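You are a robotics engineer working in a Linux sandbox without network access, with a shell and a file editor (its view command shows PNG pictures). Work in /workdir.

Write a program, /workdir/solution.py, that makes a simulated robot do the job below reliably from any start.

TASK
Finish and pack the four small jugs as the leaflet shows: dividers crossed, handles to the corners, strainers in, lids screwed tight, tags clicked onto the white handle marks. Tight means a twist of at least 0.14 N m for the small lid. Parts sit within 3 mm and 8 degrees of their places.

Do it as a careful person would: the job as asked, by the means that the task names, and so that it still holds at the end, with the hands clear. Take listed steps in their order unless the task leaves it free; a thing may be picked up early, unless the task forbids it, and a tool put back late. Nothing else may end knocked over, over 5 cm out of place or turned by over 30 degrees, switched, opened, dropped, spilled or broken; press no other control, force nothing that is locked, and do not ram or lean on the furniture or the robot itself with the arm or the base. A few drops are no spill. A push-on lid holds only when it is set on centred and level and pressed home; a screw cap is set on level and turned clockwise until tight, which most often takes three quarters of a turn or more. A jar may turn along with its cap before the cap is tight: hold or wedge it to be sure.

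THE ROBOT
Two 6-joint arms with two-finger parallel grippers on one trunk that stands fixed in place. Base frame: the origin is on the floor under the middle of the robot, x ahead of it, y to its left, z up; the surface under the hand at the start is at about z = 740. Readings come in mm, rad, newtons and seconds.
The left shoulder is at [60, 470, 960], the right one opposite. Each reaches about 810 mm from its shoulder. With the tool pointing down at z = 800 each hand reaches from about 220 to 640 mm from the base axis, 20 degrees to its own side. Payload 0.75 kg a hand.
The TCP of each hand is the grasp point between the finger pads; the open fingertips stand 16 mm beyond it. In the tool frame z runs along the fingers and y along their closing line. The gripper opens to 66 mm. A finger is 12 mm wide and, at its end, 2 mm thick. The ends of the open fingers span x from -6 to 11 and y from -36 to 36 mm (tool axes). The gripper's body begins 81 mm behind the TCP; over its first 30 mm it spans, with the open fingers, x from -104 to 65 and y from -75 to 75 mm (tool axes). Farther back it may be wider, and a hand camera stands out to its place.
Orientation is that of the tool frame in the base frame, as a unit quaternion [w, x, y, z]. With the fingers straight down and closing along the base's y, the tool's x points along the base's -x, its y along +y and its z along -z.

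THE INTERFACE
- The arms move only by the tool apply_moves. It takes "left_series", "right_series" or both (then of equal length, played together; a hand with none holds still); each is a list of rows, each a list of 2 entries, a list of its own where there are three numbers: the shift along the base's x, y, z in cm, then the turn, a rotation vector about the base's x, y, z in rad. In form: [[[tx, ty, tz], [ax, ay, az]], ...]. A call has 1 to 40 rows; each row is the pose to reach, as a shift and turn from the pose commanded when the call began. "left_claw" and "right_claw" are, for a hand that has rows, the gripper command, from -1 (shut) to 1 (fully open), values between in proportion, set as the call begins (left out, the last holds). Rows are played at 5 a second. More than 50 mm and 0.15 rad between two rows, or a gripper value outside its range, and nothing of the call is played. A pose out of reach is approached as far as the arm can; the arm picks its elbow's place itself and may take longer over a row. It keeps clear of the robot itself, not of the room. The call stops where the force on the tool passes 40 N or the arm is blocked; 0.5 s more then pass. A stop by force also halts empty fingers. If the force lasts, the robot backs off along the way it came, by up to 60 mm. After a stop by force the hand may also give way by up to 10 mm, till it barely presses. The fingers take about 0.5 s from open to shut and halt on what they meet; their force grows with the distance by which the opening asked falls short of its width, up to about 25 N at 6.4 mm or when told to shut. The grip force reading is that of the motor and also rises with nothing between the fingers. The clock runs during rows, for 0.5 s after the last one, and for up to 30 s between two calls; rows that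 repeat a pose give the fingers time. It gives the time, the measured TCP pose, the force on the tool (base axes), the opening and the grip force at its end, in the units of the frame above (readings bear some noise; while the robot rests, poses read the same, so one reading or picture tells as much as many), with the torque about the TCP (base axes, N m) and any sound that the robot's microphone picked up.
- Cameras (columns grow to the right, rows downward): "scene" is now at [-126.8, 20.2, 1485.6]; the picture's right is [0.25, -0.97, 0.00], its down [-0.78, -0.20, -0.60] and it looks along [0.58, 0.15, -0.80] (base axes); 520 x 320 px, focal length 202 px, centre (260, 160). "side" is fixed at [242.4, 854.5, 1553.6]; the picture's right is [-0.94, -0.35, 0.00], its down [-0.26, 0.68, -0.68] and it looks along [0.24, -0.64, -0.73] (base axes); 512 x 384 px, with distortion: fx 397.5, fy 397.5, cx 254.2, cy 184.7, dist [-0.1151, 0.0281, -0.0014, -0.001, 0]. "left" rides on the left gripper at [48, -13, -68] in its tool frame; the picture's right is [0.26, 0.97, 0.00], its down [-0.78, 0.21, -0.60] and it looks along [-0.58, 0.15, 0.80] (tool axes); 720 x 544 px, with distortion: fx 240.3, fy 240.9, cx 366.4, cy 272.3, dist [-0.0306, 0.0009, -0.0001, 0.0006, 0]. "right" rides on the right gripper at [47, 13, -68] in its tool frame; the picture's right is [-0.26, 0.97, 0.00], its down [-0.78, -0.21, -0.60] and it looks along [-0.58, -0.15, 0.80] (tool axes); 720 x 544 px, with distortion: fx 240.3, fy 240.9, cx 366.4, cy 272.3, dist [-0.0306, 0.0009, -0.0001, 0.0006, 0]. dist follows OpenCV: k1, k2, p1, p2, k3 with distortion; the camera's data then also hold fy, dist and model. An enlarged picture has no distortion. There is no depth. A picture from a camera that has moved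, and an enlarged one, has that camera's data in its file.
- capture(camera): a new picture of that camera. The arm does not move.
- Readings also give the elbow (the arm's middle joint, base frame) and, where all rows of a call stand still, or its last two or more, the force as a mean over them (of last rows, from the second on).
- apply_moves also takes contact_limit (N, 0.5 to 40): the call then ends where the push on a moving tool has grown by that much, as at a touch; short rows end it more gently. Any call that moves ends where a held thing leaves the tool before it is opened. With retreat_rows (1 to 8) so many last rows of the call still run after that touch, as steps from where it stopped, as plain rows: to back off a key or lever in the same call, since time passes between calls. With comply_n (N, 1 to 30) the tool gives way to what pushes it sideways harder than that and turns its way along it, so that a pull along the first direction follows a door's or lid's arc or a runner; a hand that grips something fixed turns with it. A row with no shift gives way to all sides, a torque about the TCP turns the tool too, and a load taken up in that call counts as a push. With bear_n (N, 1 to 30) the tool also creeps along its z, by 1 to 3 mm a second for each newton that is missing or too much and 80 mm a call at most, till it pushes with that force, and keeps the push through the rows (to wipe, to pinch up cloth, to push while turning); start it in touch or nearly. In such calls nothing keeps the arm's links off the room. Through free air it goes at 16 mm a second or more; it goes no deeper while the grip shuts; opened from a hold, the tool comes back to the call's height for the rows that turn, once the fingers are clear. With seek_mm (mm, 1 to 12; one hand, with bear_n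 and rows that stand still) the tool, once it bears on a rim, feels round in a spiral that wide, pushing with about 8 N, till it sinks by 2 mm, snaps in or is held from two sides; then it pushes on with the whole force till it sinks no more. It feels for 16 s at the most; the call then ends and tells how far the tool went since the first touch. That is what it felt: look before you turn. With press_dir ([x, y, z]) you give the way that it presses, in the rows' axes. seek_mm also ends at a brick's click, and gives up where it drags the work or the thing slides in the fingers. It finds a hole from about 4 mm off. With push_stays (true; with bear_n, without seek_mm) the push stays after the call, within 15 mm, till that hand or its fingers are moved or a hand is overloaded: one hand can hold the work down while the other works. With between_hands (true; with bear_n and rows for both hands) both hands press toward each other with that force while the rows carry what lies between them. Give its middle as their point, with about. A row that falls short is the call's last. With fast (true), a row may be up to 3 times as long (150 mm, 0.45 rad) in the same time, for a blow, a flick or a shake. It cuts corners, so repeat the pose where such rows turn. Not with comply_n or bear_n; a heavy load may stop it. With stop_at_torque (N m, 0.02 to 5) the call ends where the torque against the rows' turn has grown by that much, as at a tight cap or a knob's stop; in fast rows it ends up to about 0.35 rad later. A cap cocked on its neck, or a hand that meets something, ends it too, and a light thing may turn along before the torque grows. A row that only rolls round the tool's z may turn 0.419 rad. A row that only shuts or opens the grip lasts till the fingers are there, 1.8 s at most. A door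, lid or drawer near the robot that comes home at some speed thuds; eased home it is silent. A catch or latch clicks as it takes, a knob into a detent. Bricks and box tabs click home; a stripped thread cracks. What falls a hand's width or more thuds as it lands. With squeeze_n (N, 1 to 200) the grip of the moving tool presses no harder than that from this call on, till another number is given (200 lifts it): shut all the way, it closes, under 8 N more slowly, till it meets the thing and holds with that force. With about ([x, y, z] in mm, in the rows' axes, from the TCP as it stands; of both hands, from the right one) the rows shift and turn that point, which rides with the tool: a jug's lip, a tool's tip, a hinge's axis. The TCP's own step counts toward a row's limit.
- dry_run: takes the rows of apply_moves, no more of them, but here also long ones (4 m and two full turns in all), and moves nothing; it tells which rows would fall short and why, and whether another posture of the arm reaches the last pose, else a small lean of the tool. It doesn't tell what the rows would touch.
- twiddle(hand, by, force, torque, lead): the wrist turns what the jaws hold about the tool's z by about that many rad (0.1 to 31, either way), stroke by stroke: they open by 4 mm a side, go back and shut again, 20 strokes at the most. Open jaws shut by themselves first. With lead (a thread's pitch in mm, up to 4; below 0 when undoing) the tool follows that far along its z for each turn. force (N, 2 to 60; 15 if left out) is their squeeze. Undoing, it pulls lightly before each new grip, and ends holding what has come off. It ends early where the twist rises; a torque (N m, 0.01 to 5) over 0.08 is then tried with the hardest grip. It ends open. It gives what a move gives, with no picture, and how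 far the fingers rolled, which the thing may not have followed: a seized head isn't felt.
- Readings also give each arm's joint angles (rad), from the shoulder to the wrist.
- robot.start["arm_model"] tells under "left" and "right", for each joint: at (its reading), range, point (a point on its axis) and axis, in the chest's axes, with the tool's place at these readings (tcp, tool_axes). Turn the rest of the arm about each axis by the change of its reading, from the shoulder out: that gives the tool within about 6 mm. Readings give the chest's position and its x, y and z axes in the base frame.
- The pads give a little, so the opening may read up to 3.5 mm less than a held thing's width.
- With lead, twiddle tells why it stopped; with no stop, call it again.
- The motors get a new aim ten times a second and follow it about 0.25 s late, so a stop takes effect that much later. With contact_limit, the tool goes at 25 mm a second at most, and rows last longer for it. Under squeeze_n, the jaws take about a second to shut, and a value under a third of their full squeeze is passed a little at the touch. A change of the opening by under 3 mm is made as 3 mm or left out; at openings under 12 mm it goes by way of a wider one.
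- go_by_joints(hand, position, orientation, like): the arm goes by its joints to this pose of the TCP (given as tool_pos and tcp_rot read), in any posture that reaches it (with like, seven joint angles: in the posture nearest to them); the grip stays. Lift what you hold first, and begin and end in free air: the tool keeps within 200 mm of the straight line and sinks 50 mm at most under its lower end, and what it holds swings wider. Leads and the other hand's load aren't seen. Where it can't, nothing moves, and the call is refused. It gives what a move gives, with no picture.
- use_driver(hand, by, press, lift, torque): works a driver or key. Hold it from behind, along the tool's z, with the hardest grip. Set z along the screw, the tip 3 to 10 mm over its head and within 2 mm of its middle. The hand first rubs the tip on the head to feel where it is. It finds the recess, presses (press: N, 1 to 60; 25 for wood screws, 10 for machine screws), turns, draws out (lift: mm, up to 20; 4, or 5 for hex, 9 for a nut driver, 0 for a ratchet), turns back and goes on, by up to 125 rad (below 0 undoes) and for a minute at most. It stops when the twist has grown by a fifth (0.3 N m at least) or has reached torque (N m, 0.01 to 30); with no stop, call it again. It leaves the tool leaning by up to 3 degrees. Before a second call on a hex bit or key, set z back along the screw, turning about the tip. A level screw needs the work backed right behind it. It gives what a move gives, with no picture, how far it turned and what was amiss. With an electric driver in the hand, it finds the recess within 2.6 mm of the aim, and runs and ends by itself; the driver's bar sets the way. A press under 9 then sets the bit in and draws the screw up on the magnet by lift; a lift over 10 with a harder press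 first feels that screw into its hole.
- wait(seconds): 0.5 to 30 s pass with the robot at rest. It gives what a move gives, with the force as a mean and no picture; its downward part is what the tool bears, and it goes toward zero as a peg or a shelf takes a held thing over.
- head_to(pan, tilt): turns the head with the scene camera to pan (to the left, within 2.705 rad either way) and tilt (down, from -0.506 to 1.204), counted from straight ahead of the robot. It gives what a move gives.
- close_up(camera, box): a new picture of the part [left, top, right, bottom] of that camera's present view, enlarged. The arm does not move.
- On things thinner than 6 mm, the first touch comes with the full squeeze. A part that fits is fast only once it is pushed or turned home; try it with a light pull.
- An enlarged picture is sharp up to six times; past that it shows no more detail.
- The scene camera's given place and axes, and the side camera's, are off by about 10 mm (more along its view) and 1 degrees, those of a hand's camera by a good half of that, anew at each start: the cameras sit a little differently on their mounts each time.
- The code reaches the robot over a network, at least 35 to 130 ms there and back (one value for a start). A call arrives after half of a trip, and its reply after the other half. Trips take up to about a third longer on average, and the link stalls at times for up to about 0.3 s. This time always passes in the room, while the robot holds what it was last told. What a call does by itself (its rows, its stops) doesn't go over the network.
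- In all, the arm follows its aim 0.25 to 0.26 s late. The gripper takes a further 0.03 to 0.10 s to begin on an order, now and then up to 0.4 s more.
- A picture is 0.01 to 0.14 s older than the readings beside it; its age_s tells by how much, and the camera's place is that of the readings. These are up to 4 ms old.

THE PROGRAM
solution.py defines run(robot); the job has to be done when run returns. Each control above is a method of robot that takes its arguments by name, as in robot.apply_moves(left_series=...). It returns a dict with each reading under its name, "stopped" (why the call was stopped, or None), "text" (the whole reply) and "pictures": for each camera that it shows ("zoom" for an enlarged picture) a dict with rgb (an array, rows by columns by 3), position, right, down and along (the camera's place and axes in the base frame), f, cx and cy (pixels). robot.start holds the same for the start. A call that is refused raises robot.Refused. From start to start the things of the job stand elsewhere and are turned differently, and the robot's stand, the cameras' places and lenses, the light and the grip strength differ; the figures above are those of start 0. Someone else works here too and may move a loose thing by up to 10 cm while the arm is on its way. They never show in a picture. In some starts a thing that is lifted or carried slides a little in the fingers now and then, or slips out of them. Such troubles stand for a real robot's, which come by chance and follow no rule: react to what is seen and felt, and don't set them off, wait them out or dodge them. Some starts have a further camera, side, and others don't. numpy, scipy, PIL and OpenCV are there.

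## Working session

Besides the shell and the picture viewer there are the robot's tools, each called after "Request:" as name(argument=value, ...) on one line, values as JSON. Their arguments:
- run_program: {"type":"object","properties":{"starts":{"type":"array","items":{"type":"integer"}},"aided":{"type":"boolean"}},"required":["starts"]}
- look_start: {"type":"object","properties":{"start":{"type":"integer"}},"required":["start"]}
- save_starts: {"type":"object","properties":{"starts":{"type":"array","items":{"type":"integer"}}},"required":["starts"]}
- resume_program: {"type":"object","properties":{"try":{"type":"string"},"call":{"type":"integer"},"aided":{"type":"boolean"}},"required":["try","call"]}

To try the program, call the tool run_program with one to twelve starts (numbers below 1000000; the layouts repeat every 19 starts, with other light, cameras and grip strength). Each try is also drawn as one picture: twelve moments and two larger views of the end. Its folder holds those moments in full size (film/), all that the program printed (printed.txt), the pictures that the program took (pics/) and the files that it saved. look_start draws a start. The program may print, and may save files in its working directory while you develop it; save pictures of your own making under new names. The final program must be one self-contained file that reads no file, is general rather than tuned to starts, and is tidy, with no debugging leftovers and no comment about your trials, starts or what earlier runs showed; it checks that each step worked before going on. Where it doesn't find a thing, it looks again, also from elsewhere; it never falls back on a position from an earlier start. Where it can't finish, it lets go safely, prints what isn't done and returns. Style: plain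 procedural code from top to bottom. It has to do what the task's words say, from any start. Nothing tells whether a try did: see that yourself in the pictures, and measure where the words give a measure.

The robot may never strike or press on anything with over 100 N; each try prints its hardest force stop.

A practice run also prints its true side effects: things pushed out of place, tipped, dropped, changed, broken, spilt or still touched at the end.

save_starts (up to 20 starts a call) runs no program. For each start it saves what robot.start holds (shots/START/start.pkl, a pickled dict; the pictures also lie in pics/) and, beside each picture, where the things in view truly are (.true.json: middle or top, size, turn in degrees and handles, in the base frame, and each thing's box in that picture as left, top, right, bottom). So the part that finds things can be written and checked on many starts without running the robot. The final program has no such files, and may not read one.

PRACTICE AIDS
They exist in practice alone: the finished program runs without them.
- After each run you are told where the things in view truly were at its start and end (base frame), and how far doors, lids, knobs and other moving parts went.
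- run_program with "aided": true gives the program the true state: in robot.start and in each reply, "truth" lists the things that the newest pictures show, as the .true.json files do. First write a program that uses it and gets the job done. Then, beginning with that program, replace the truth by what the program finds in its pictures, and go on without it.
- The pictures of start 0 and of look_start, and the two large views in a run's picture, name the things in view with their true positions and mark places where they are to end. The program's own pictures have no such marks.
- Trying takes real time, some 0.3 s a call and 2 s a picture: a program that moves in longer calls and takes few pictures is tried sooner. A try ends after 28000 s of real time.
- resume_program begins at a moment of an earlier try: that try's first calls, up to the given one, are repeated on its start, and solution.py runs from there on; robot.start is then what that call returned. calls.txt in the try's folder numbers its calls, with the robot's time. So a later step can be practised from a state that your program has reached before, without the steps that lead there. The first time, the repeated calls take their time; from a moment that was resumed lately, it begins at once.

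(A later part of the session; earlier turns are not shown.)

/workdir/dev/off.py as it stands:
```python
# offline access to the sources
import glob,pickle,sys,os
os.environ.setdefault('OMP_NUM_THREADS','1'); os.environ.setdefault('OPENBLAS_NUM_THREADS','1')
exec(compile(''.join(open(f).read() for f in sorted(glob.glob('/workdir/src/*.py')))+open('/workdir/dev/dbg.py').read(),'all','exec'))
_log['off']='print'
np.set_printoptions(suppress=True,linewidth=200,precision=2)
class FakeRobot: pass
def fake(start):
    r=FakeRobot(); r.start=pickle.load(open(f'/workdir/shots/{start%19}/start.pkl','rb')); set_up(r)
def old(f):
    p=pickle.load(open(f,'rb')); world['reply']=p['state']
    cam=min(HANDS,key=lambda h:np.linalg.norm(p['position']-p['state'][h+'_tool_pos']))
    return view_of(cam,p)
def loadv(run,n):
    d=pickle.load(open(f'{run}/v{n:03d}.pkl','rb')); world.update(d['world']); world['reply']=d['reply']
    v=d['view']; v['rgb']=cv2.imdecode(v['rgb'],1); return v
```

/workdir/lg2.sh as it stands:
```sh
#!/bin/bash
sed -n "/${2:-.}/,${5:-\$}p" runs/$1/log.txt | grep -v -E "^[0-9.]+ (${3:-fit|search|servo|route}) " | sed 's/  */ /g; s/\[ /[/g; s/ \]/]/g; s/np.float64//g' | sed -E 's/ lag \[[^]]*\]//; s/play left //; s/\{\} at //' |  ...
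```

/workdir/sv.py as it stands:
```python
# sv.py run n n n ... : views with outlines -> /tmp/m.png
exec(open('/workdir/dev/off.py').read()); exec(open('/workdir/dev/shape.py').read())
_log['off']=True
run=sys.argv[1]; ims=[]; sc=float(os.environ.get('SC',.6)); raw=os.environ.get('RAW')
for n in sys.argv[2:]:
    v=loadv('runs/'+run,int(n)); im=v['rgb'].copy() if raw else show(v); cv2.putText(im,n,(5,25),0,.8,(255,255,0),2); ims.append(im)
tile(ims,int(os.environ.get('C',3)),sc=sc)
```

View /tmp/m.png

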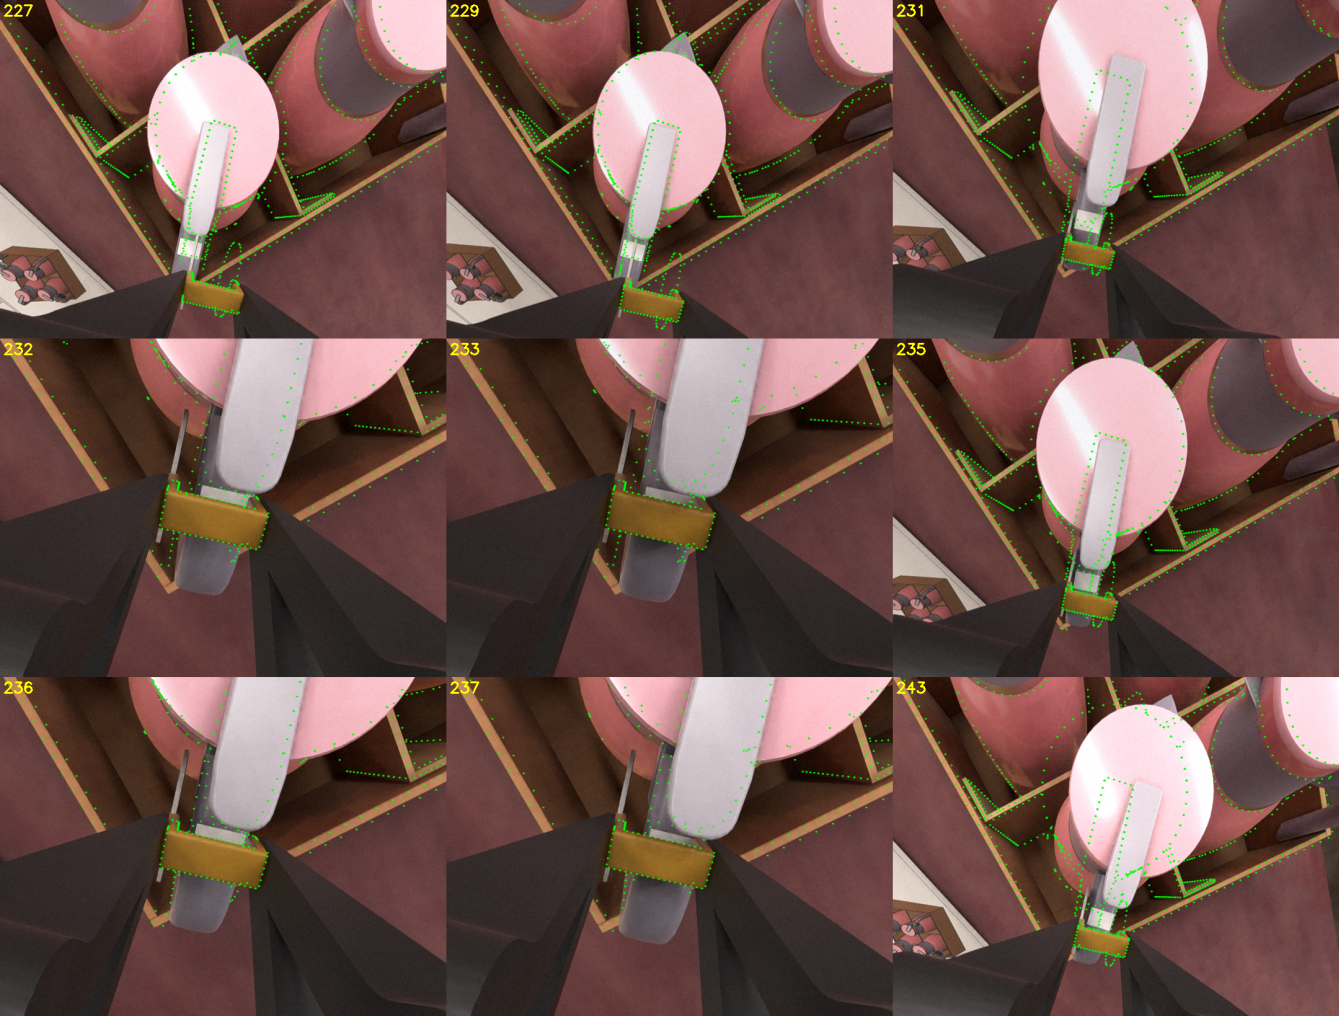

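```bash
cd /workdir && cat src/40_shapes.py
```

```text
# ---------------------------------------------------------------- shapes

TIP = 16.0                      # the fingertips' z in the tool's frame
PAD_BACK, PAD_FRONT = -1.55, 8.4
PAD = (PAD_BACK + PAD_FRONT) / 2


def finger_section(depth):
    """The corners of the left finger at a depth behind its tip, with the fingers shut."""
    return [(x, y, TIP - depth) for x in (PAD_BACK - 0.356 * depth, PAD_FRONT + 0.2 * depth)
            for y in (0.1 * depth, 1.9 + 0.443 * depth)]


FINGER_CORNERS = (finger_section(0) + finger_section(62),
                  finger_section(34) + finger_section(62) + [(x, y, z) for x, z in ((26, -32), (26, -48), (20, -81), (-22, -81))
                                                             for y in (7, 32)])
FINGER = {side: [hull(np.array(corners) * (1, side, 1)) for corners in FINGER_CORNERS] for side in (1, -1)}
HAND_BODY = (((-35, -75, -111), (35, 75, -81)), ((-104, -25, -135), (-35, 25, -85)), ((30, -28, -90), (68, 28, -56)),
             ((-45, -45, -230), (45, 45, -111)))
BODY = [box(*corners) for corners in HAND_BODY]


def hand_solids(pose, opening, whole):
    return [(FINGER[side], pose @ shift(y=side * opening / 2)) for side in (1, -1)] + [(BODY, pose)] * whole


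def finger_outline(opening):
    rows = []
    for side in (1, -1):
        near, far, farther = ((np.array(finger_section(depth)) + (0, opening / 2, 0)) * (1, side, 1) for depth in (0, 28, 50))
        rows += [segment(near[3], far[3], (0.3, side, 0.3), "dark", 2), segment(near[0], farther[0], (-1, -side, 0), "dark", 3),
                 segment(near[0], near[2], (0, -side, 1), "dark", 1.5)]
    return np.concatenate(rows)


def facing(eye, half, step):
    """Angles round a turned shape on the side toward the eye."""
    return np.degrees(np.arctan2(eye[1], eye[0])) + np.arange(-half, half + 1, step)


# Each thing has its origin in the middle of its foot; a tag and the rail have it in the middle of their top.
OUTER, INNER, WALL_TOP, FLOOR = 125.5, 121.5, 100.0, 4.0
CARD_LENGTH, CARD_HEIGHT, CARD_HALF, FLAP = 120.0, 90.0, 1.5, 28.0
RIM, NECK, SEAT, MARK, CELL = 172.3, 157.5, 105.2, (-52.0, 0.0, 169.6), 53.8
JUG_BODY = ((0, 41), (7, 43.4), (30, 44), (50, 43.9), (70, 43.3), (90, 42), (110, 38.9), (132, 31.3))
SPOUT = ((26.5, 13.9), (35, 7.9), (43.6, 0))
CAP_LOW, CAP_TOP, STRAINER_TOP, CLIP = 13.4, 26.0, 54.0, 2.5
LEVER = [(3.9, 5.7, 29.5), (-32, 7.1, 31), (-41, 5.8, 31), (-43.9, 3, 31)]
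LEVER += [(x, -y, z) for x, y, z in LEVER[::-1]]
CLIP_HALF = 3.9
CLIP_PROFILE = np.array([(10.5, 0), (10.5, -15.1), (8.45, -15.1), (8.45, -CLIP), (-8.45, -CLIP), (-8.45, -20.3),
                         (-10.5, -20.3), (-10.5, 0)])


def carton_outline(eye):
    rows = [polygon(rectangle((-OUTER, OUTER), (-OUTER, OUTER), WALL_TOP), "card top", 7),
            polygon(rectangle((-INNER, INNER), (-INNER, INNER), WALL_TOP), "bright", 7, -1)]
    for out in radial((0, 90, 180, 270)):
        if eye @ out > OUTER + 30:
            along = OUTER * np.cross(UP, out)
            rows.append(segment(OUTER * out - along, OUTER * out + along, -UP, "card", 14))
    return np.concatenate(rows)


def divider_outline(flap, eye):
    """flap: the side (1 or -1) to which the flap at +x is folded; 1 has its slot above, -1 below."""
    rows = []
    for end in (1, -1):
        x, inner, y = end * CARD_LENGTH, end * (CARD_LENGTH - 2 * CARD_HALF), end * flap
        for side in (1, -1):
            rows.append(segment((6 * end, side * CARD_HALF, CARD_HEIGHT), (inner, side * CARD_HALF, CARD_HEIGHT),
                                (0, side, 0), "card top", 5))
            if side * eye[1] > 20:
                rows.append(segment((6 * end, side * CARD_HALF, 0), (inner, side * CARD_HALF, 0), -UP, "any", 8))
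        if flap > 0:
            rows.append(segment((5.5 * end, -1, CARD_HEIGHT), (5.5 * end, 1, CARD_HEIGHT), (-end, 0, 0), "card top", 0.4))
        else:
            near = np.copysign(CARD_HALF, eye[1])
            rows.append(segment((2 * end, near, 8), (2 * end, near, 44), (-end, 0, 0), "bright", 4))
        corners = ((x, -y * CARD_HALF), (x, y * FLAP), (inner, y * FLAP), (inner, y * CARD_HALF))
        for a, b, out in zip(corners, corners[1:], ((end, 0, 0), (0, y, 0), (-end, 0, 0))):
            rows.append(segment((*a, CARD_HEIGHT), (*b, CARD_HEIGHT), out, "card top", 2.5))
        for corner, first, second in zip(corners, ((0, -y), (end, 0), (0, y)), ((end, 0), (0, y), (-end, 0))):
            shows = np.array([first, second]) @ (eye[:2] - corner) > 0
            if shows[0] != shows[1]:
                rows.append(segment((*corner, 3), (*corner, CARD_HEIGHT - 3), (*np.add(first, second), 0), "any", 6))
    return np.concatenate(rows)


def divider_solids(flap):
    return [box((-CARD_LENGTH, -CARD_HALF, 0), (CARD_LENGTH, CARD_HALF, CARD_HEIGHT))] + [
        box((end * (CARD_LENGTH - 2 * CARD_HALF), 0, 0), (end * CARD_LENGTH, end * flap * FLAP, CARD_HEIGHT))
        for end in (1, -1)]


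def jug_outline(eye):
    angles, near = np.arange(0, 360, 8.0), facing(eye, 64, 8)
    rows = [circle(29.3, RIM, angles[(angles > 30) & (angles < 330) & (abs(angles - 180) > 16)], "grey top"),
            circle(22.8, RIM, angles[5:-4], "bright", (-1, 0)), circle(15.3, NECK, angles[::2], "dark"),
            flanks(((141, 29.5), (169, 29.5)), eye, "grey", 5), flanks(JUG_BODY[1:], eye, "pink", 6),
            circle(30.4, 132.4, near, "pink", (0, 1)), circle(43.4, 7, near, "pink", (0, -1)),
            polygon(rectangle((-56.5, -47.4), (-6.35, 6.35), MARK[2]), "bright", 3)]
    for side in (1, -1):
        rows += [segment((a[0], a[1] * side, RIM), (b[0], b[1] * side, RIM), (0.6, 0.8 * side, 0), "grey top", 2)
                 for a, b in zip(SPOUT, SPOUT[1:])]
        rows.append(segment((-32, 7 * side, 167), (-64, 7 * side, 167), (0, side, 0), "grey top", 3))
        if abs(eye[1]) < 0.3 * abs(eye[0] + 79):
            rows.append(segment((-79, 7 * side, 65), (-79, 7 * side, 145), (0, side, 0), "grey", 8))
    return np.concatenate(rows)


def lid_outline(eye):
    angles = np.arange(0, 360, 8.0)
    rows = [circle(29.5, CAP_TOP, angles[abs(angles - 180) > 20], "bright"), polygon(LEVER, "grey", 2.5),
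            flanks(((CAP_LOW + 1, 29.5), (CAP_TOP - 2, 29.5)), eye, "red", 3), flanks(((1, 22.2), (12, 22.2)), eye, "grey", 3)]
    if eye[2] < np.hypot(*eye[:2]):
        rows.append(circle(29.5, CAP_LOW, facing(eye, 64, 8), "red", (0, -1)))
    return np.concatenate(rows)


def strainer_outline(eye):
    angles = np.arange(0, 360, 10.0)
    return np.concatenate([circle(21.2, STRAINER_TOP, angles, "any"), circle(12.7, STRAINER_TOP, angles[::2], "any"),
                           flanks(((4, 13.8), (46, 13.8)), eye, "grey", 3)])


def tag_outline(eye):
    """The edges that stand against what lies behind the tag; from afar, the disc counts only if its face shows."""
    rows, ends, near = [], np.roll(CLIP_PROFILE, -1, 0), np.linalg.norm(eye) < 125
    normals, kind = unit((ends - CLIP_PROFILE)[:, ::-1] * (-1, 1)), "clip" if near else "yellow"
    shown = ((eye[1:] - CLIP_PROFILE) * normals).sum(1) > 0
    for k, (a, b) in enumerate(zip(CLIP_PROFILE, ends)):
        for x in (CLIP_HALF, -CLIP_HALF):
            if (eye[0] / x > 1) != shown[k]:
                rows.append(segment((x, *a), (x, *b), (x / CLIP_HALF, *normals[k]), kind, 1.2))
        if shown[k] != shown[k - 1] and a[1] != -CLIP:
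            rows.append(segment((-CLIP_HALF, *a), (CLIP_HALF, *a), (0, *(normals[k] + normals[k - 1])), kind, 1.2))
    if near or eye[1] < -30:
        out = radial(np.arange(110, 431, 10))[:, (0, 2, 1)]
        for y, side in ((-10.4, -1), (-8.5, 1)):
            rim = edge(18 * out + (0, y, -37.1), np.cross(out, (0, 1, 0)), out + (0, side, 0), "any")
            rows.append(rim[(((eye - rim[:, :3]) * out).sum(1) > 0) != (side * (eye[1] - y) > 0)])
    return np.concatenate(rows)


def rail_outline(eye):
    return np.concatenate([polygon(rectangle((-123, 123), (-7, 7), 0), "grey top", 5)])


OUTLINES = {"carton": carton_outline, "divider": lambda eye: divider_outline(1, eye),
            "cross divider": lambda eye: divider_outline(-1, eye), "jug": jug_outline, "lid": lid_outline,
            "strainer": strainer_outline, "tag": tag_outline, "rail": rail_outline}
SOLIDS = {"carton": [hull(carry(turn("z", angle), list(itertools.product((INNER, OUTER), (-OUTER, OUTER), (0, WALL_TOP)))))
                     for angle in (0, 90, 180, 270)],
          "divider": divider_solids(1), "cross divider": divider_solids(-1),
          "jug": [turned(*JUG_BODY[1::2], (0, 42)), turned((132, 29.5), (156, 29.5)), box((-84, -7, 58), (-74.5, 7, 152)),
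                  hull([(x, y, z) for x, z in ((-28, 169), (-65, 169), (-79, 162), (-84, 150), (-28, 152)) for y in (7, -7)]),
                  hull([(44, 0, RIM), (26, 13, RIM), (26, -13, RIM), (28, 0, 152)])]
                 + [turned((156, 26), (156, 29.3), (RIM, 26), (RIM, 29.3), angles=(a, a + 20, a + 40)) for a in range(0, 360, 40)],
          "lid": [turned((0, 22.2), (CAP_LOW, 22.2)), turned((CAP_LOW, 29.5), (CAP_TOP, 29.5)), box((-43.9, -6, 27), (3.9, 6, 30.5))],
          "strainer": [turned((0, 12), (3, 13.8), (52, 13.8)), turned((52.3, 21.2), (STRAINER_TOP, 21.2))],
          "tag": [box((-3.9, -10.5, -CLIP), (3.9, 10.5, 0)), box((-3.9, -10.5, -20.3), (3.9, -8.45, 0)),
                  box((-3.9, 8.45, -15.1), (3.9, 10.5, 0)),
                  hull([(18 * x, y, 18 * z - 37.1) for x, z, _ in radial(range(0, 360, 30)) for y in (-10.4, -8.5)])],
          "rail": [box((-123, -7, -9), (123, 7, 0))] + [box((110 * end, -9, -66), (128 * end, 9, -9)) for end in (1, -1)]}
# The height of each kind's top face above its origin, and of its origin above the table at the start.
TOPS = {"carton": (WALL_TOP, 0), "divider": (CARD_HEIGHT, 0), "cross divider": (CARD_HEIGHT, 0), "jug": (RIM, 0),
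        "lid": (CAP_TOP, 0), "strainer": (STRAINER_TOP, 0), "tag": (0, 68.0), "rail": (0, 68.0 - CLIP)}
```

```bash
cd /workdir && cat src/60_grasp.py src/65_relay.py
```

```text
# ---------------------------------------------------------------- choosing grasps

# For each kind, its width between the fingers and the opening with which they come.
WIDTHS = {"carton": (4, 24), "divider": (3, 22), "cross divider": (3, 22), "jug": (59, 66), "lid": (59, 66),
          "strainer": (42.4, 56), "tag": (21, 34)}
HOVER = 55.0
GENTLE = 14.0                   # N; a harder grip squashes a tag's clip
GIVE = np.radians([0.3, 0.25, 0.3, 1.3, 0.3, 0])        # of each joint, for a load of 1 N m


def pinch(point, yaw, lean, depth, x):
    """The tool's pose that has a point between the pads, so far behind the tips and at the tool's x."""
    return pointing(point, yaw, lean, yaw) @ shift(-x, 0, depth - TIP)


def grasps(kind):
    """The tool's poses for holding a kind, in its frame, each with a cost."""
    leans = (0, 8, -8, 16, -16, 24, 32)
    if "divider" in kind:
        flap = 1 if kind == "divider" else -1
        spots = [((x * end, 0, CARD_HEIGHT - 8), 0, x / 30) for x in (28, 50, 75, 98) for end in (1, -1)]
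        spots += [((end * (CARD_LENGTH - CARD_HALF), end * flap * 17, CARD_HEIGHT - 8), 90, 4) for end in (1, -1)]
        depth = 12
    elif kind == "carton":
        middle, leans, depth = (INNER + OUTER) / 2, (0, 12, -12), 12
        spots = [((-middle, y, WALL_TOP - 8), 90, 0) for y in range(-90, 91, 30)]
        spots += [((x, middle, WALL_TOP - 8), 0, 0) for x in range(-90, 91, 30)]
    elif kind == "jug":
        spots, depth = [((0, 0, RIM - 18), yaw, abs(yaw) / 20) for yaw in (0, 15, -15, 30, -30)], 12
    elif kind == "lid":
        spots, depth = [((0, 0, CAP_LOW + 7.5), yaw, abs(yaw) / 40) for yaw in (0, 25, -25, 50, -50)], 3.5
    elif kind == "strainer":
        spots, depth = [((0, 0, STRAINER_TOP - 1), yaw, 0) for yaw in range(0, 180, 30)], 5
    else:
        spots, depth = [((0, 0, -5), 0, 0)], 4
    return [(pinch(point, yaw + flip, lean, depth, 0 if kind == "lid" and not lean else PAD), cost + abs(lean) / 10)
            for point, yaw, cost in spots for flip in (0, 180) for lean in leans]


def reach_cost(hand, pose, rise):
    """How awkward a pose is for the arm, also when raised; infinite where it is out of reach."""
    spare = min(leeway(hand, pose), leeway(hand, shift(z=rise) @ pose))
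    return np.inf if spare < 0 else max(0, 16 - spare) / 6


def room_cost(hand, pose, opening, tree):
    free = min(clearance(tree, hand_dots(hand, shift(z=z) @ pose, opening)) for z in (0, 25))
    return np.inf if free < 3.5 else max(0, 14 - free) / 3


def best_grasp(hand, thing, start, goals, rise, extra=lambda grasp: 0):
    """The cheapest way for a hand to take a thing from a pose to one of the goals: cost, grasp and goal.

    rise: from how high above it the goal is approached; extra: a grasp's further cost.
    The cost is infinite where there is no way.
    """
    width, opening = WIDTHS[thing["kind"]]
    tree = obstacles(hand, thing, *[lid for lid in things("lid") if lid["on"] is thing])
    options, best = [], (np.inf, None, None)
    for grasp, cost in grasps(thing["kind"]):
        cost += reach_cost(hand, start @ grasp, 35) + extra(grasp)
        if cost < np.inf:
            ends = sorted((reach_cost(hand, goal @ grasp, rise), k) for k, goal in enumerate(goals))
            options.append((cost, grasp, ends))
    for cost, grasp, ends in sorted(options, key=lambda option: option[0] + option[2][0][0]):
        if cost + ends[0][0] >= best[0]:
            break
        cost += room_cost(hand, start @ grasp, opening, tree)
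        for end, k in ends:
            if cost + end < best[0]:
                total = cost + end + room_cost(hand, goals[k] @ grasp, min(opening, width + 8), tree)
                best = min(best, (total, grasp, goals[k]), key=lambda option: option[0])
    return best


# ---------------------------------------------------------------- picking up and setting down

def bear(hand, pose, push, point=(0, 0, 0)):
    """Aims the tool at a pose, and strains its soft joints so that a point of it pushes with about that force (N)."""
    joints = joints_for(hand, pose)
    strain = GIVE * (jacobian(hand, joints, carry(pose, point))[:3].T @ push) / 1000
    world[hand]["way"] = np.zeros(6)
    aim = command(hand, joints + strain, np.zeros(6))
    return drive(hand, line(world[hand]["aim"], aim, 8) + [aim])


def held_up(hand):
    """Whether the tool stays where it is under a light push downward."""
    start, joints = tool(hand)[2, 3], joints_now(hand)
    for _ in range(3):
        if force(hand)[2] > 8:
            break
        play(hand, [shift(z=-3) @ world[hand]["aim"]] * 2)
        if start - tool(hand)[2, 3] > 1.5:
            learn(hand, joints_now(hand) - joints)
            return False
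    return True


def lower(hand, pose, point=(0, 0, 0), step=10.0, beyond=0.0):
    """Goes down to a pose, or so many mm beyond, in corrected steps; gives the height that is left.

    Where it is held up, the arm eases off and stays.
    """
    arm = world[hand]
    for _ in range(30):
        height, bands = tool(hand)[2, 3] - pose[2, 3], (arm["bias"].copy(), arm["way"].copy())
        if height + beyond < 1.5:
            break
        down = min(step, height + beyond, max(4.0, height - 1) if beyond else step)
        down = height + beyond if height + beyond - down < 3 else down
        servo(hand, shift(z=height - down) @ pose, point, max(2.0, 0.4 * down))
        lagging = height - (tool(hand)[2, 3] - pose[2, 3]) < 0.3 * down and down > 3
        if force(hand)[2] > 15 or (lagging and held_up(hand)):
            height = tool(hand)[2, 3] - pose[2, 3]
            arm["bias"], arm["way"] = bands
            drive(hand, [command(hand, joints_now(hand), arm["way"])])
            return height
        if down < 3:
            break
    return tool(hand)[2, 3] - pose[2, 3]


def fits_grip(hand, thing):
    """Whether the fingers' opening is that of a hold on the thing."""
    return gap(hand) > 0.7 and abs(gap(hand) - WIDTHS[thing["kind"]][0] + 1.5) < 3.5


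def shut_on(hand, thing, grasp):
    """Shuts the fingers; tells whether they hold the thing."""
    grip(hand, 0, squeeze_n=GENTLE if thing["kind"] == "tag" else 200)
    if not fits_grip(hand, thing):
        return False
    if holder(thing):
        world[holder(thing)]["held"] = None
    world[hand]["held"] = thing
    held = inverse(tool(hand)) @ thing["pose"]
    thing["grasp"] = shift(y=-carry(held @ grasp, (PAD, 0, TIP))[1]) @ held
    return True


def close_on(hand, thing, grasp):
    """Brings the fingers round a thing and shuts them; False if it was elsewhere or is not held."""
    opening = WIDTHS[thing["kind"]][1]
    sunk = TOPS[thing["kind"]][0] - carry(grasp, (PAD, 0, TIP))[2]
    travel(hand, above(hand, thing["pose"] @ grasp, sunk + HOVER), opening)
    if not in_place(hand, thing, 9):
        return False
    go(hand, above(hand, thing["pose"] @ grasp, sunk + 20), 15)
    if not in_place(hand, thing, 4):
        return False
    for _ in range(3):
        servo(hand, shift(z=sunk + 10) @ thing["pose"] @ grasp)
        settle(hand, shift(z=sunk + 7) @ thing["pose"] @ grasp, 1.3)
        left = lower(hand, thing["pose"] @ grasp)
        trace("AT", thing["kind"], between(thing["pose"] @ grasp, tool(hand)))  # DBG
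        if left > -(3 if thing["kind"] in ("lid", "tag") else 6):
            break
        go(hand, above(hand, thing["pose"] @ grasp, sunk + 25), 8)
    if left < 4 and shut_on(hand, thing, grasp):
        return True
    grip(hand, opening)
    go(hand, above(hand, tool(hand), sunk + HOVER), 15)
    return False


def let_go(hand, opening, rise):
    """Opens the fingers and draws them straight up."""
    thing, world[hand]["held"] = world[hand]["held"], None
    if thing:
        relocate(thing, standing(*thing["pose"][:3, 3], yaw_of(thing["pose"])))
    if grip(hand, opening) < opening - 3:
        go(hand, shift(z=6) @ tool(hand))
        grip(hand, opening)
    go(hand, above(hand, tool(hand), rise), 8)


def holding(hand, pose):
    """The tool's pose that has the held thing at a pose."""
    return pose @ inverse(world[hand]["held"]["grasp"])


def pick(hand, thing, plan):
    """Takes a thing up with the grasp that the plan gives, and gives the plan's goal."""
    for _ in range(6):
        cost, grasp, goal = plan()
        if cost == np.inf:
            break
        trace("PICK", hand, thing["kind"], float(cost), grasp[:3, 3], "lean", float(tilt_of(grasp)), "yaw", float(yaw_of(grasp)))  # DBG
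        if close_on(hand, thing, grasp):
            thing["from"] = thing["pose"] if thing["pose"][2, 3] < TABLE + TOPS[thing["kind"]][1] + 12 else thing["from"]
            return goal
    raise Trouble("the %s hand could not take a %s" % (hand, thing["kind"]))


# ---------------------------------------------------------------- bringing small parts to the left hand

HANDY = 6.0                     # the highest cost of a grasp that the left hand takes without help
TAG_RISE = 68.0                 # from so high above its place, a tag's disc passes over the rail or a handle


def stages(thing):
    """Free places that both arms reach."""
    if thing["kind"] == "tag":
        rail = things("rail")[0]["pose"]
        poses = [rail @ standing(x, 0, CLIP, yaw) for x in range(-88, -31, 14) for yaw in (0, 180)]
    else:
        poses = [standing(x, y, thing["pose"][2, 3], 0) for x in range(305, 420, 20) for y in range(-60, 41, 20)]
    others = cKDTree(np.concatenate([carry(other["pose"], DOTS[other["kind"]]) for other in world["things"]
                                     if other is not thing and other["kind"] != "rail"]))
    free = [pose for pose in poses if others.query(carry(pose, LOAD_DOTS[thing["kind"]]))[0].min() > 14]
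    return sorted(free, key=lambda pose: pose[0, 3] + 2 * abs(pose[1, 3] + 25))[:12]


def hover(hand, pose_of, support=None):
    """Carries the held thing to a pose that hangs on its hold and on its support, and looks at both there."""
    for _ in range(4):
        travel(hand, within_reach(hand, holding(hand, pose_of())))
        if not check_hold(hand):
            raise Trouble("the %s is not in the hand" % world[hand]["held"]["kind"])
        if support is None or in_place(hand, support):
            return


def set_down(hand, pose):
    """Sets the held thing down at a pose: a tag on the rail, anything else on the table."""
    thing = world[hand]["held"]
    if thing["kind"] == "tag":
        rail = things("rail")[0]
        local = inverse(rail["pose"]) @ pose
        local[2, 3], rail["pose"][2, 3] = CLIP, thing["from"][2, 3] - CLIP
        hang(hand, thing, rail, local)
        pose = rail["pose"] @ local
    else:
        hover(hand, lambda: shift(z=35) @ pose)
        foot = thing["grasp"][:3, 3]
        settle(hand, holding(hand, shift(z=28) @ pose), 3.0, foot)
        lower(hand, holding(hand, pose), foot)
    relocate(thing, shift(z=pose[2, 3] - thing["pose"][2, 3]) @ thing["pose"])
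    let_go(hand, WIDTHS[thing["kind"]][1], 50)


def relay_plan(thing, stage):
    yaws, rise = ((0,), TAG_RISE + 20) if thing["kind"] == "tag" else (range(0, 360, 45), 35)
    return best_grasp("right", thing, thing["pose"], [stage @ turn("z", yaw) for yaw in yaws], rise)


def lift(hand):
    """Lifts the held thing off the table, or a tag off the rail."""
    go(hand, above(hand, tool(hand), TAG_RISE if world[hand]["held"]["kind"] == "tag" else 30), 10)


def bring_near(thing, stage):
    """The right hand sets a thing down where the left one can take it."""
    stage = pick("right", thing, lambda: relay_plan(thing, stage))
    lift("right")
    set_down("right", stage)
    in_place("right", thing)
    rest("right")


def fetch(kind, goals, rise, extra=lambda grasp: 0):
    """The left hand takes the handiest loose thing of a kind for one of the goals; gives the thing and that goal."""
    def plan(thing, start):
        return best_grasp("left", thing, start, goals(), rise, extra)

    thing = world["left"]["held"]
    if thing:
        return thing, min(goals(), key=lambda goal: reach_cost("left", holding("left", goal), rise))
    loose = sorted((one for one in things(kind) if one["on"] is None), key=lambda one: -one["pose"][1, 3])
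    cost, thing = min(((plan(one, one["pose"])[0], one) for one in loose), key=lambda option: option[0])
    trace("PLAN", kind, thing["pose"][:3, 3], float(cost))  # DBG
    if cost > HANDY:
        relays = [(plan(one, stage)[0] + 0.3 * k, one, stage) for k, one in enumerate(loose) for stage in stages(one)]
        for relayed, one, stage in sorted(relays, key=lambda option: option[0]):
            if relayed + 2 >= cost:
                break
            rest("left")
            if relay_plan(one, stage)[0] < np.inf:
                thing = one
                bring_near(thing, stage)
                break
    goal = pick("left", thing, lambda: plan(thing, thing["pose"]))
    lift("left")
    return thing, goal
```

```bash
cd /workdir && awk '$1>1494 && $1<1548' runs/059_start54/log.txt | grep -E "play|view|match|hold" | sed 's/  */ /g; s/\[ /[/g; s/ \]/]/g; s/np.float64//g' | cut -c1-220 | head -70
```

```text
1495.2 play left 31 {} at [567.54 343.7 983.97] lag [-0.79 1.25 2.56 0.29 -0.3 0.39] F [0.4, 0.8, 3.4] M [0.11, 0.16, 0.01] gap 20.70 14.40 
1495.2 view 226 left
1495.2 hold tag pose [562.38 339.02 978.89] -136.56 tilt 2.11 found 0.71
1495.2 view 227 left
1495.2 match jug [526.93 287.92 744.1] -135.98 0.10 by [2.7 -2.03 0.72 -0.08 0.05 0.41] found 0.69 0.69
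1497.4 play left 3 {} at [572.59 340.15 990.69] lag [1.63 0.75 0.35 0.04 -0.49 0.28] F [3.6, -0.4, 1.6] M [-0.13, -0.15, 0.03] gap 20.70 14.50 
1497.4 view 228 left
1497.4 hold tag pose [567.53 335.56 985.77] -135.23 tilt 3.41 found 0.81
1497.4 view 229 left
1497.4 match jug [528.68 287.11 744.63] -135.84 0.07 by [1.75 -0.81 0.53 -0.05 0.04 0.15] found 0.66 0.67
1499.3 play left 3 {} at [566.24 339.69 971.64] lag [-2. 2.79 -10.48 0.76 1.38 0.75] F [-2.0, 1.8, -3.3] M [0.09, 0.19, -0.01] gap 20.70 14.80 
1500.8 play left 4 {} at [574.82 334.5 966.08] lag [1.64 2.05 1.48 0.62 -0.24 0.51] F [2.6, -0.2, 2.4] M [0.03, 0.13, -0.03] gap 20.70 14.40 
1502.0 play left 3 {} at [569.58 333.74 952.27] lag [0.35 -1.35 2.96 0.45 -0.56 0.13] F [-0.6, -0.3, 2.8] M [0.11, 0.17, -0.01] gap 20.70 14.60 
1503.2 play left 3 {} at [570.45 336.11 936.56] lag [-0.88 -2.17 -0.81 0.16 -0.1 0.08] F [-10.5, 0.9, -1.2] M [-0.1, -0.14, 0.02] gap 20.70 14.30 
1503.2 view 230 left
1503.2 hold tag pose [565.47 331.27 931.34] -135.52 tilt 1.26 found 0.82
1503.2 view 231 left
1503.2 match jug [520.89 285.1 743.3] -134.84 0.04 by [-7.8 -2.01 -1.33 -0.02 0.04 0.99] found 0.64 0.64
1505.2 play left 4 {} at [562.76 330.1 941.05] lag [0.9 1.27 -12.41 0.49 1.52 -0.05] F [15.7, -1.6, 0.5] M [0.13, 0.14, -0.09] gap 20.70 14.90 
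1506.1 play left 2 {} at [562.66 325.53 938.02] lag [0.34 0.29 -13.32 0.62 1.33 0.28] F [14.7, -1.3, 0.7] M [-0.03, 0.15, -0.09] gap 20.70 14.20 
1506.1 view 232 left
1507.2 play left 2 {} at [562.7 325.45 935.01] lag [0.24 -1.71 -12.25 0.59 1.17 0.01] F [12.2, -3.0, 0.8] M [0.03, 0.15, -0.06] gap 20.70 14.50 
1508.1 play left 2 {} at [562.17 325.62 931.64] lag [-0.25 -2.41 -11.71 0.59 1.07 -0.18] F [13.9, -2.5, 0.4] M [-0.04, 0.13, -0.05] gap 20.70 14.60 
1509.3 play left 3 {} at [563.05 325.94 930.29] lag [-1.38 -2.9 -0.68 0.5 -0.34 0.02] F [3.0, -1.3, 2.5] M [0.1, 0.14, -0.03] gap 20.70 14.50 
1510.2 play left 2 {} at [563.04 327.16 930.03] lag [-0.39 -2.18 3.1 -0.05 -0.54 0.22] F [-9.8, 0.7, 3.6] M [0.07, -0.15, 0.1] gap 20.70 14.90 
1511.2 play left 2 {} at [563.43 328.48 929.76] lag [-0.06 0.61 7.09 -0.38 -0.94 0.4] F [-3.3, 1.4, 10.0] M [0.02, 0.16, -0.01] gap 20.70 14.40 
1512.3 play left 3 {} at [563.83 328.42 929.59] lag [0.34 -1.55 -3.46 0.23 0.05 0.33] F [12.1, -1.0, 6.6] M [0.12, 0.17, -0.04] gap 20.70 14.30 
1512.3 view 233 left
1513.6 play left 3 {} at [563.9 328.67 937.68] lag [-1.16 -0.57 -15.7 0.6 1.55 0.25] F [1.4, -1.3, -3.6] M [-0.08, -0.19, 0.03] gap 20.70 14.60 
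1514.8 play left 3 {} at [561.41 331.89 953.89] lag [-1.71 -1.99 -15.37 0.43 1.37 0.05] F [2.3, -0.8, -3.8] M [-0.07, -0.18, 0.02] gap 20.70 14.60 
1515.9 play left 3 {} at [562.59 334.19 956.95] lag [-1.9 -2.87 -2.54 0.38 0.19 -0.11] F [-2.3, 0.3, -0.9] M [-0.1, -0.07, 0.03] gap 20.70 15.10 
1516.8 play left 2 {} at [563.12 334.95 956.74] lag [-1.6 -2.07 0.06 0.47 -0.04 -0.13] F [4.2, -0.7, 2.2] M [-0.01, 0.17, -0.07] gap 20.70 14.30 
1517.8 play left 2 {} at [563.96 334.86 955.39] lag [-0.6 -2.17 1.76 0.45 -0.29 -0.09] F [2.9, -0.7, 2.5] M [-0.04, 0.15, -0.06] gap 20.70 14.80 
1518.8 play left 2 {} at [562.45 334.96 949.73] lag [-0.13 -1.93 1.57 0.21 -0.7 -0.] F [1.9, -0.7, 2.2] M [0.07, -0.05, 0.0] gap 20.70 14.60 
1518.8 view 234 left
1518.8 hold tag pose [557.31 329.82 944.57] -134.93 tilt 0.84 found 0.82
1518.8 view 235 left
1518.8 match jug [519.81 286.99 742.92] -131.95 0.01 by [-1.08 1.89 -0.38 -0.01 0.01 2.89] found 0.65 0.65
1520.4 play left 2 {} at [560.32 334.79 940.47] lag [0.62 1.88 -12.23 0.86 1.12 0.25] F [14.7, -1.4, 1.4] M [0.08, 0.14, -0.1] gap 20.70 14.10 
1521.3 play left 2 {} at [559.92 330.36 938.93] lag [-0.28 2.42 -11.52 0.98 1.15 0.39] F [8.8, -1.2, -0.7] M [0.07, 0.12, -0.06] gap 20.70 14.20 
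1522.3 play left 2 {} at [560.21 329.76 938.94] lag [-0.4 2.69 -11.54 0.79 0.97 0.19] F [11.1, -1.6, -0.9] M [0.09, 0.09, -0.03] gap 20.70 14.40 
1522.3 view 236 left
1523.6 play left 3 {} at [560.98 329.11 938.43] lag [-1.4 2.57 1.32 0.5 -0.4 0.37] F [-5.4, 1.7, 0.5] M [0.1, 0.17, -0.06] gap 20.70 13.50 
1524.5 play left 2 {} at [560.66 328.15 932.77] lag [-1.07 1.13 -0.23 0.37 -0.03 0.25] F [-11.4, 1.2, -2.7] M [-0.09, -0.18, 0.08] gap 20.70 14.70 
1525.5 play left 2 {} at [561.02 328.58 929.69] lag [-0.33 -0.58 -8.57 0.38 0.9 0.07] F [10.4, -1.9, 1.3] M [0.0, 0.08, -0.02] gap 20.70 14.40 
1526.4 play left 2 {} at [561.11 328.79 929.71] lag [-0.09 -1.01 -4.8 0.39 0.5 -0.02] F [13.6, -1.5, 4.4] M [-0.01, 0.2, -0.02] gap 20.70 14.70 
1527.4 play left 2 {} at [561.13 329.26 929.84] lag [0.06 -0.91 -1. 0.16 -0.16 0.12] F [11.3, -1.2, 6.5] M [0.11, 0.15, -0.08] gap 20.70 14.50 
1528.5 play left 3 {} at [562.18 329.9 929.66] lag [0.99 0.35 12.2 -0.06 -1.47 0.53] F [-6.8, 1.1, 10.1] M [0.01, -0.04, 0.05] gap 20.70 15.10 
1529.7 play left 3 {} at [562.89 329.39 930.22] lag [-0.37 0.91 -1.14 0.37 -0.02 0.25] F [-11.1, 1.9, -0.7] M [0.07, -0.08, 0.02] gap 20.70 14.30 
1529.7 view 237 left
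1530.9 play left 3 {} at [566.2 328.47 944.06] lag [0.97 1.24 -7.5 0.85 0.79 0.35] F [-4.8, 0.6, -2.0] M [-0.04, -0.21, 0.07] gap 20.70 14.90 
1532.1 play left 3 {} at [557.89 333.31 942.05] lag [2.27 -2.72 -12.48 0.55 0.94 0.28] F [12.1, -1.8, -0.7] M [-0.06, -0.2, 0.11] gap 20.70 14.80 
1532.1 view 238 left
1532.1 hold tag pose [553.03 328.18 937.53] -132.42 tilt 1.44 found 0.72
1532.1 view 239 left
1532.1 match jug [519.47 288.46 742.94] -130.56 0.04 by [-0.34 1.47 0.02 -0.02 -0.03 1.4] found 0.67 0.67
1533.7 play left 2 {} at [557.39 333.75 943.51] lag [1.62 -2.75 -11.71 0.61 0.87 -0.17] F [11.5, -2.2, -0.7] M [0.04, -0.2, 0.06] gap 20.70 14.40 
1534.9 play left 3 {} at [558.62 333.08 940.78] lag [-1.12 0.11 -0.14 0.37 -0.14 0.34] F [-9.5, 1.7, 0.1] M [0.1, 0.14, -0.1] gap 20.70 15.10 
1535.8 play left 2 {} at [561.07 330.49 937.42] lag [-0.35 -0.75 -0.52 0.34 0.11 0.21] F [-12.2, 1.9, -1.8] M [-0.07, -0.13, 0.05] gap 20.70 14.60 
1535.8 view 240 left
1536.9 play left 2 {} at [560.71 330.49 931.04] lag [0.16 -2.13 -12.39 0.61 1.24 0.29] F [15.2, -1.5, -0.1] M [-0.03, 0.18, -0.06] gap 20.70 14.30 
1537.9 play left 2 {} at [560.76 330.51 929.61] lag [-0.09 -2.22 -9.91 0.57 0.86 -0.09] F [14.2, -1.7, 2.1] M [0.09, 0.18, -0.08] gap 20.70 13.90 
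1538.8 play left 2 {} at [561.04 330.88 929.56] lag [-0.06 -2.23 -6.19 0.54 0.39 -0.21] F [12.2, -1.6, 3.3] M [0.1, 0.18, -0.07] gap 20.70 14.10 
1540.0 play left 3 {} at [561.84 330.93 929.54] lag [0.17 -1.92 7.1 0.22 -1.06 0.28] F [-10.1, 1.7, 7.3] M [0.12, -0.1, 0.05] gap 20.70 14.60 
1540.9 play left 2 {} at [561.7 331.14 929.33] lag [1.01 -1.78 11.12 -0.13 -1.27 0.5] F [-8.1, 1.5, 9.7] M [0.01, -0.07, 0.08] gap 20.70 14.20 
1542.1 play left 3 {} at [561.94 331.57 929.25] lag [0.47 -1.93 -4.21 0.23 0.09 0.28] F [11.2, -1.1, 6.0] M [-0.04, 0.2, -0.03] gap 20.70 14.50 
1542.1 view 241 left
1543.4 play left 3 {} at [561.51 331.97 937.76] lag [-0.94 -1.16 -16.68 0.59 1.93 -0.08] F [2.9, -0.7, -3.9] M [-0.04, -0.19, 0.06] gap 20.70 14.50 
1544.5 play left 3 {} at [558.1 337.94 952.64] lag [-0.45 -3.02 -15.9 0.31 1.55 0.07] F [2.6, -1.0, -4.2] M [-0.07, -0.21, 0.03] gap 20.70 13.80 
1545.9 play left 4 {} at [555.94 339.49 950.63] lag [-0.24 -5.25 -0.39 0.01 -0.36 -0.21] F [0.6, -1.3, 0.0] M [-0.12, -0.14, 0.01] gap 20.70 14.40 
```

```bash
cd /workdir && SC=0.95 C=2 python sv.py 059_start54 231 235 239 243; cat src/58_locate.py
```

```text
# ---------------------------------------------------------------- keeping track of the things

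ROUND = np.arange(0, 360, 10)
# For each kind: how many there are, the turns that are searched, and the least score of a find.
STOCK = {"carton": (1, np.arange(-45, 45, 1), 0.3), "divider": (1, np.arange(-180, 0, 1), 0.3),
         "cross divider": (1, np.arange(-180, 0, 1), 0.3), "jug": (4, ROUND, 0.28), "lid": (4, ROUND, 0.25),
         "strainer": (4, (0,), 0.4), "rail": (1, np.arange(-110, -70, 1), 0.3), "tag": (4, (-90,), 0.22)}
# The ways in which a thing may have slid in the fingers: along the tool's x and z, and swung about its y.
SLIDES = ((0, 0, 0), (0, 6, 0), (0, 12, 0), (0, -6, 0), (7, 0, 0), (-7, 0, 0), (0, 0, 8), (0, 0, -8), (0, 0, 16), (0, 0, -16),
          (0, 0, 24), (0, 0, -24))
WORKTOP = np.array([(260, -400), (780, 740)])
LOOKOUTS = {"left": ((310, 420, 1080, -10, 0, 0), (400, 560, 1060, 20, 5, 20), (560, 560, 1060, 0, 12, 0),
                     (480, 330, 1080, -30, 10, -30), (380, 120, 1020, -50, 15, -50)),
            "right": ((380, -280, 960, 10, 0, 0), (400, -60, 960, 50, 8, 50), (560, -240, 980, 20, 12, 20),
                      (560, -110, 980, 40, 20, 40))}


def relocate(thing, pose):
    """Gives a thing a new pose; what rests on it goes along."""
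    change = pose @ inverse(thing["pose"])
    for other in world["things"]:
        if rests_on(other, thing):
            other["pose"] = twist(untwist(change @ other["pose"]))


def vacant(kind, pose, but=None):
    """Whether the top of a kind at this pose is clear of the other things that are known."""
    top = carry(pose, (0, 0, TOPS[kind][0]))
    return all(np.linalg.norm(carry(thing["pose"], LOAD_DOTS[thing["kind"]]) - top, axis=1).min() > 20
               for thing in world["things"] if thing["kind"] != "rail" and not rests_on(thing, but))


def note(views, kind, pose):
    """Fits a standing thing to the views that show it best, and adds it to the known ones; a divider must fit well."""
    thing = {"kind": kind, "pose": pose, "on": None}
    best = sorted(views, key=lambda view: len(drawn(view, thing, pose)) / np.linalg.norm((view["pose"] - pose)[:3, 3]))
    nudge, _, found = fit(best[-5:], thing, (3, 3, 3, 0.1, 0.1, 3), 4)
    trace("note", kind, pose[:3, 3], float(found))  # DBG
    if found > 0.45 or "divider" not in kind:
        thing["pose"] = standing(*nudged(pose, nudge)[:3, 3], yaw_of(nudged(pose, nudge)))
        world["things"].append(thing)


def take_stock(views):
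    """Finds all things of the job; where some are missing, it looks again from elsewhere."""
    for attempt in range(3):
        for kind, (count, yaws, least) in STOCK.items():
            area = WORKTOP
            if kind == "tag":
                area = [rail["pose"][:2, 3] + ((-20, -140), (20, 140)) for rail in things("rail")]
                area = area[0] if area else None
            if len(things(kind)) < count and area is not None:
                found = candidates(views, kind, TABLE + TOPS[kind][1], *area, yaws)
                trace("found", kind, *["(%d %d %d: %.2f)" % (p[0, 3], p[1, 3], yaw_of(p), s) for p, s in found[:count + 2]])  # DBG
                for pose, score in found:
                    if score > least and len(things(kind)) < count and vacant(kind, pose):
                        note(views, kind, pose)
        missing = [kind for kind in STOCK if len(things(kind)) < STOCK[kind][0]]
        if not missing:
            return
        views = []
        for hand in HANDS:
            for place in LOOKOUTS[hand]:
                lookout = within_reach(hand, pointing(place[:3], *place[3:]), 50 * attempt)
                follow(hand, arc(hand, tool(hand), lookout))
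                views.append(look(hand))
            follow(hand, arc(hand, tool(hand), REST[hand]))
    raise Trouble("not found: " + ", ".join(missing))


def bounds(thing, pose, margin):
    dots = LOAD_DOTS[thing["kind"]]
    return carry(pose, list(itertools.product(*zip(dots.min(0) - margin, dots.max(0) + margin))))


def put(view, thing, pose):
    """Notes where a view shows a thing."""
    hand = holder(thing)
    if hand:
        thing["grasp"] = inverse(view["tools"][hand]) @ pose
    relocate(thing, pose)


def match(view, thing, reach, yaws):
    """Moves a thing to where a view shows it within reach (mm); gives the share of its outline found, or 0."""
    before, held = pose_in(view, thing), holder(thing)
    pose, best = before, 0.0
    level = {"tag": 2.5, "lid": 1.6, "strainer": 1.6, "rail": 0.05}.get(thing["kind"], 0.8)
    spread = (2, 2, 2, 3, 3, 3) if held else (3, 3, level, 0.15, 0.15, 3)
    searches = [(1.0, 0, (), 0), (0.92, reach, yaws, 0)]
    searches += [(0.6, reach, yaws, rise) for rise in (-4, 4) if thing["kind"] != "rail"]
    searches += [(0.84, 2, ROUND, 0)] * (thing["kind"] in ("jug", "lid") and not held and thing["on"] is None)
    for enough, area, turns, rise in searches:
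        if best > enough:
            continue
        put(view, thing, pose if turns is ROUND else shift(z=rise) @ before)
        if area:
            put(view, thing, nudged(thing["pose"], search([view], thing, area, turns, 1.5 if area > 4 else 1.0)[0]))
        nudge, _, found = fit([view], thing, spread, 2.5)
        if found > max(best + 0.03, 0.65 if thing["kind"] == "carton" else 0.45):
            pose, best = nudged(thing["pose"], nudge), found
    trace("match", thing["kind"], pose[:3, 3], float(yaw_of(pose)), float(tilt_of(pose)), "by", between(before, pose), "found", float(best), float(found))  # DBG
    put(view, thing, pose if held else standing(*pose[:3, 3], yaw_of(pose)))
    return best


def spot(hand, thing, reach=8.0):
    """Takes a close look at a standing thing; tells whether it is near where it was thought to be."""
    yaws = {"jug": range(-16, 17, 4), "lid": range(-12, 13, 6), "strainer": (0,), "tag": (0,)}
    view = look(hand, bounds(thing, thing["pose"], reach))
    return match(view, thing, reach, yaws.get(thing["kind"], (-1.5, -0.7, 0, 0.7, 1.5)))


def find_again(hand, thing):
    """Searches for a thing that has been moved, first from here and then from other places."""
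    kind, place = thing["kind"], thing["pose"][:3, 3].copy()
    z = TABLE + TOPS[kind][1]
    for k in range(6):
        if k:
            heading = bearing(hand, place) + (0, 0, 40, -40, 0, 60)[k]
            over = (place[0], place[1], max(z + TOPS[kind][0] + 130 + 15 * k, 960))
            travel(hand, clear_above(hand, pointing(over, heading, 10, heading)))
            if k == 1 and spot(hand, thing):
                return
        view = look(hand)
        found = candidates([view], kind, z, place[:2] - 130 - 25 * k, place[:2] + 130 + 25 * k, STOCK[kind][1])
        trace("found", kind, *["(%d %d %d: %.2f)" % (p[0, 3], p[1, 3], yaw_of(p), s) for p, s in found[:5]])  # DBG
        before = thing["pose"]
        for pose in [pose for pose, score in found if score > 0.6 * STOCK[kind][2] and vacant(kind, pose, thing)][:2]:
            relocate(thing, pose)
            if spot(hand, thing) > 0.55:
                return
            relocate(thing, before)
    raise Trouble("a %s is not to be found" % kind)


def in_place(hand, thing, within=3.0):
    """Looks for a thing; tells whether it was within so many mm of where it was thought to be."""
    before = thing["pose"]
    if not spot(hand, thing):
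        if holder(thing):
            raise Trouble("the %s is not in the hand" % thing["kind"])
        if thing["on"] is None:
            find_again(hand, thing)
        elif in_place(hand, thing["on"]) and not spot(hand, thing, 16):
            raise Trouble("a %s is not where it was put" % thing["kind"])
    change = between(before, thing["pose"])
    return np.linalg.norm(change[:2]) < within and abs(change[5]) < 2.5 * within


def check_hold(hand):
    """Measures how the held thing sits in the fingers; tells whether it shows there."""
    thing = world[hand]["held"]
    cameras = HANDS if thing["kind"] == "cross divider" and hand == "left" else (hand,)
    views = [look(camera, bounds(thing, tool(hand) @ thing["grasp"], 8 if camera == hand else 25)) for camera in cameras]
    pads, before = shift(PAD, 0, TIP - 4), thing["grasp"]
    best, most = pose_in(views[0], thing), 0.4
    for x, z, swing in SLIDES:
        thing["grasp"] = shift(x, 0, z) @ pads @ turn("y", swing) @ inverse(pads) @ before
        for _ in range(2):
            pose = pose_in(views[0], thing)
            nudge, _, found = fit(views, thing, (2, 2, 2, 3, 3, 3), 3.5)
            put(views[0], thing, nudged(pose, nudge))
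        if found > most:
            best, most = thing["pose"], found + 0.08
        if most > 0.75:
            break
    put(views[0], thing, best)
    found = most - 0.08  # DBG
    trace("hold", thing["kind"], "pose", thing["pose"][:3, 3], float(yaw_of(thing["pose"])), "tilt", float(tilt_of(thing["pose"])), "found", float(found))  # DBG
    return most > 0.4
```

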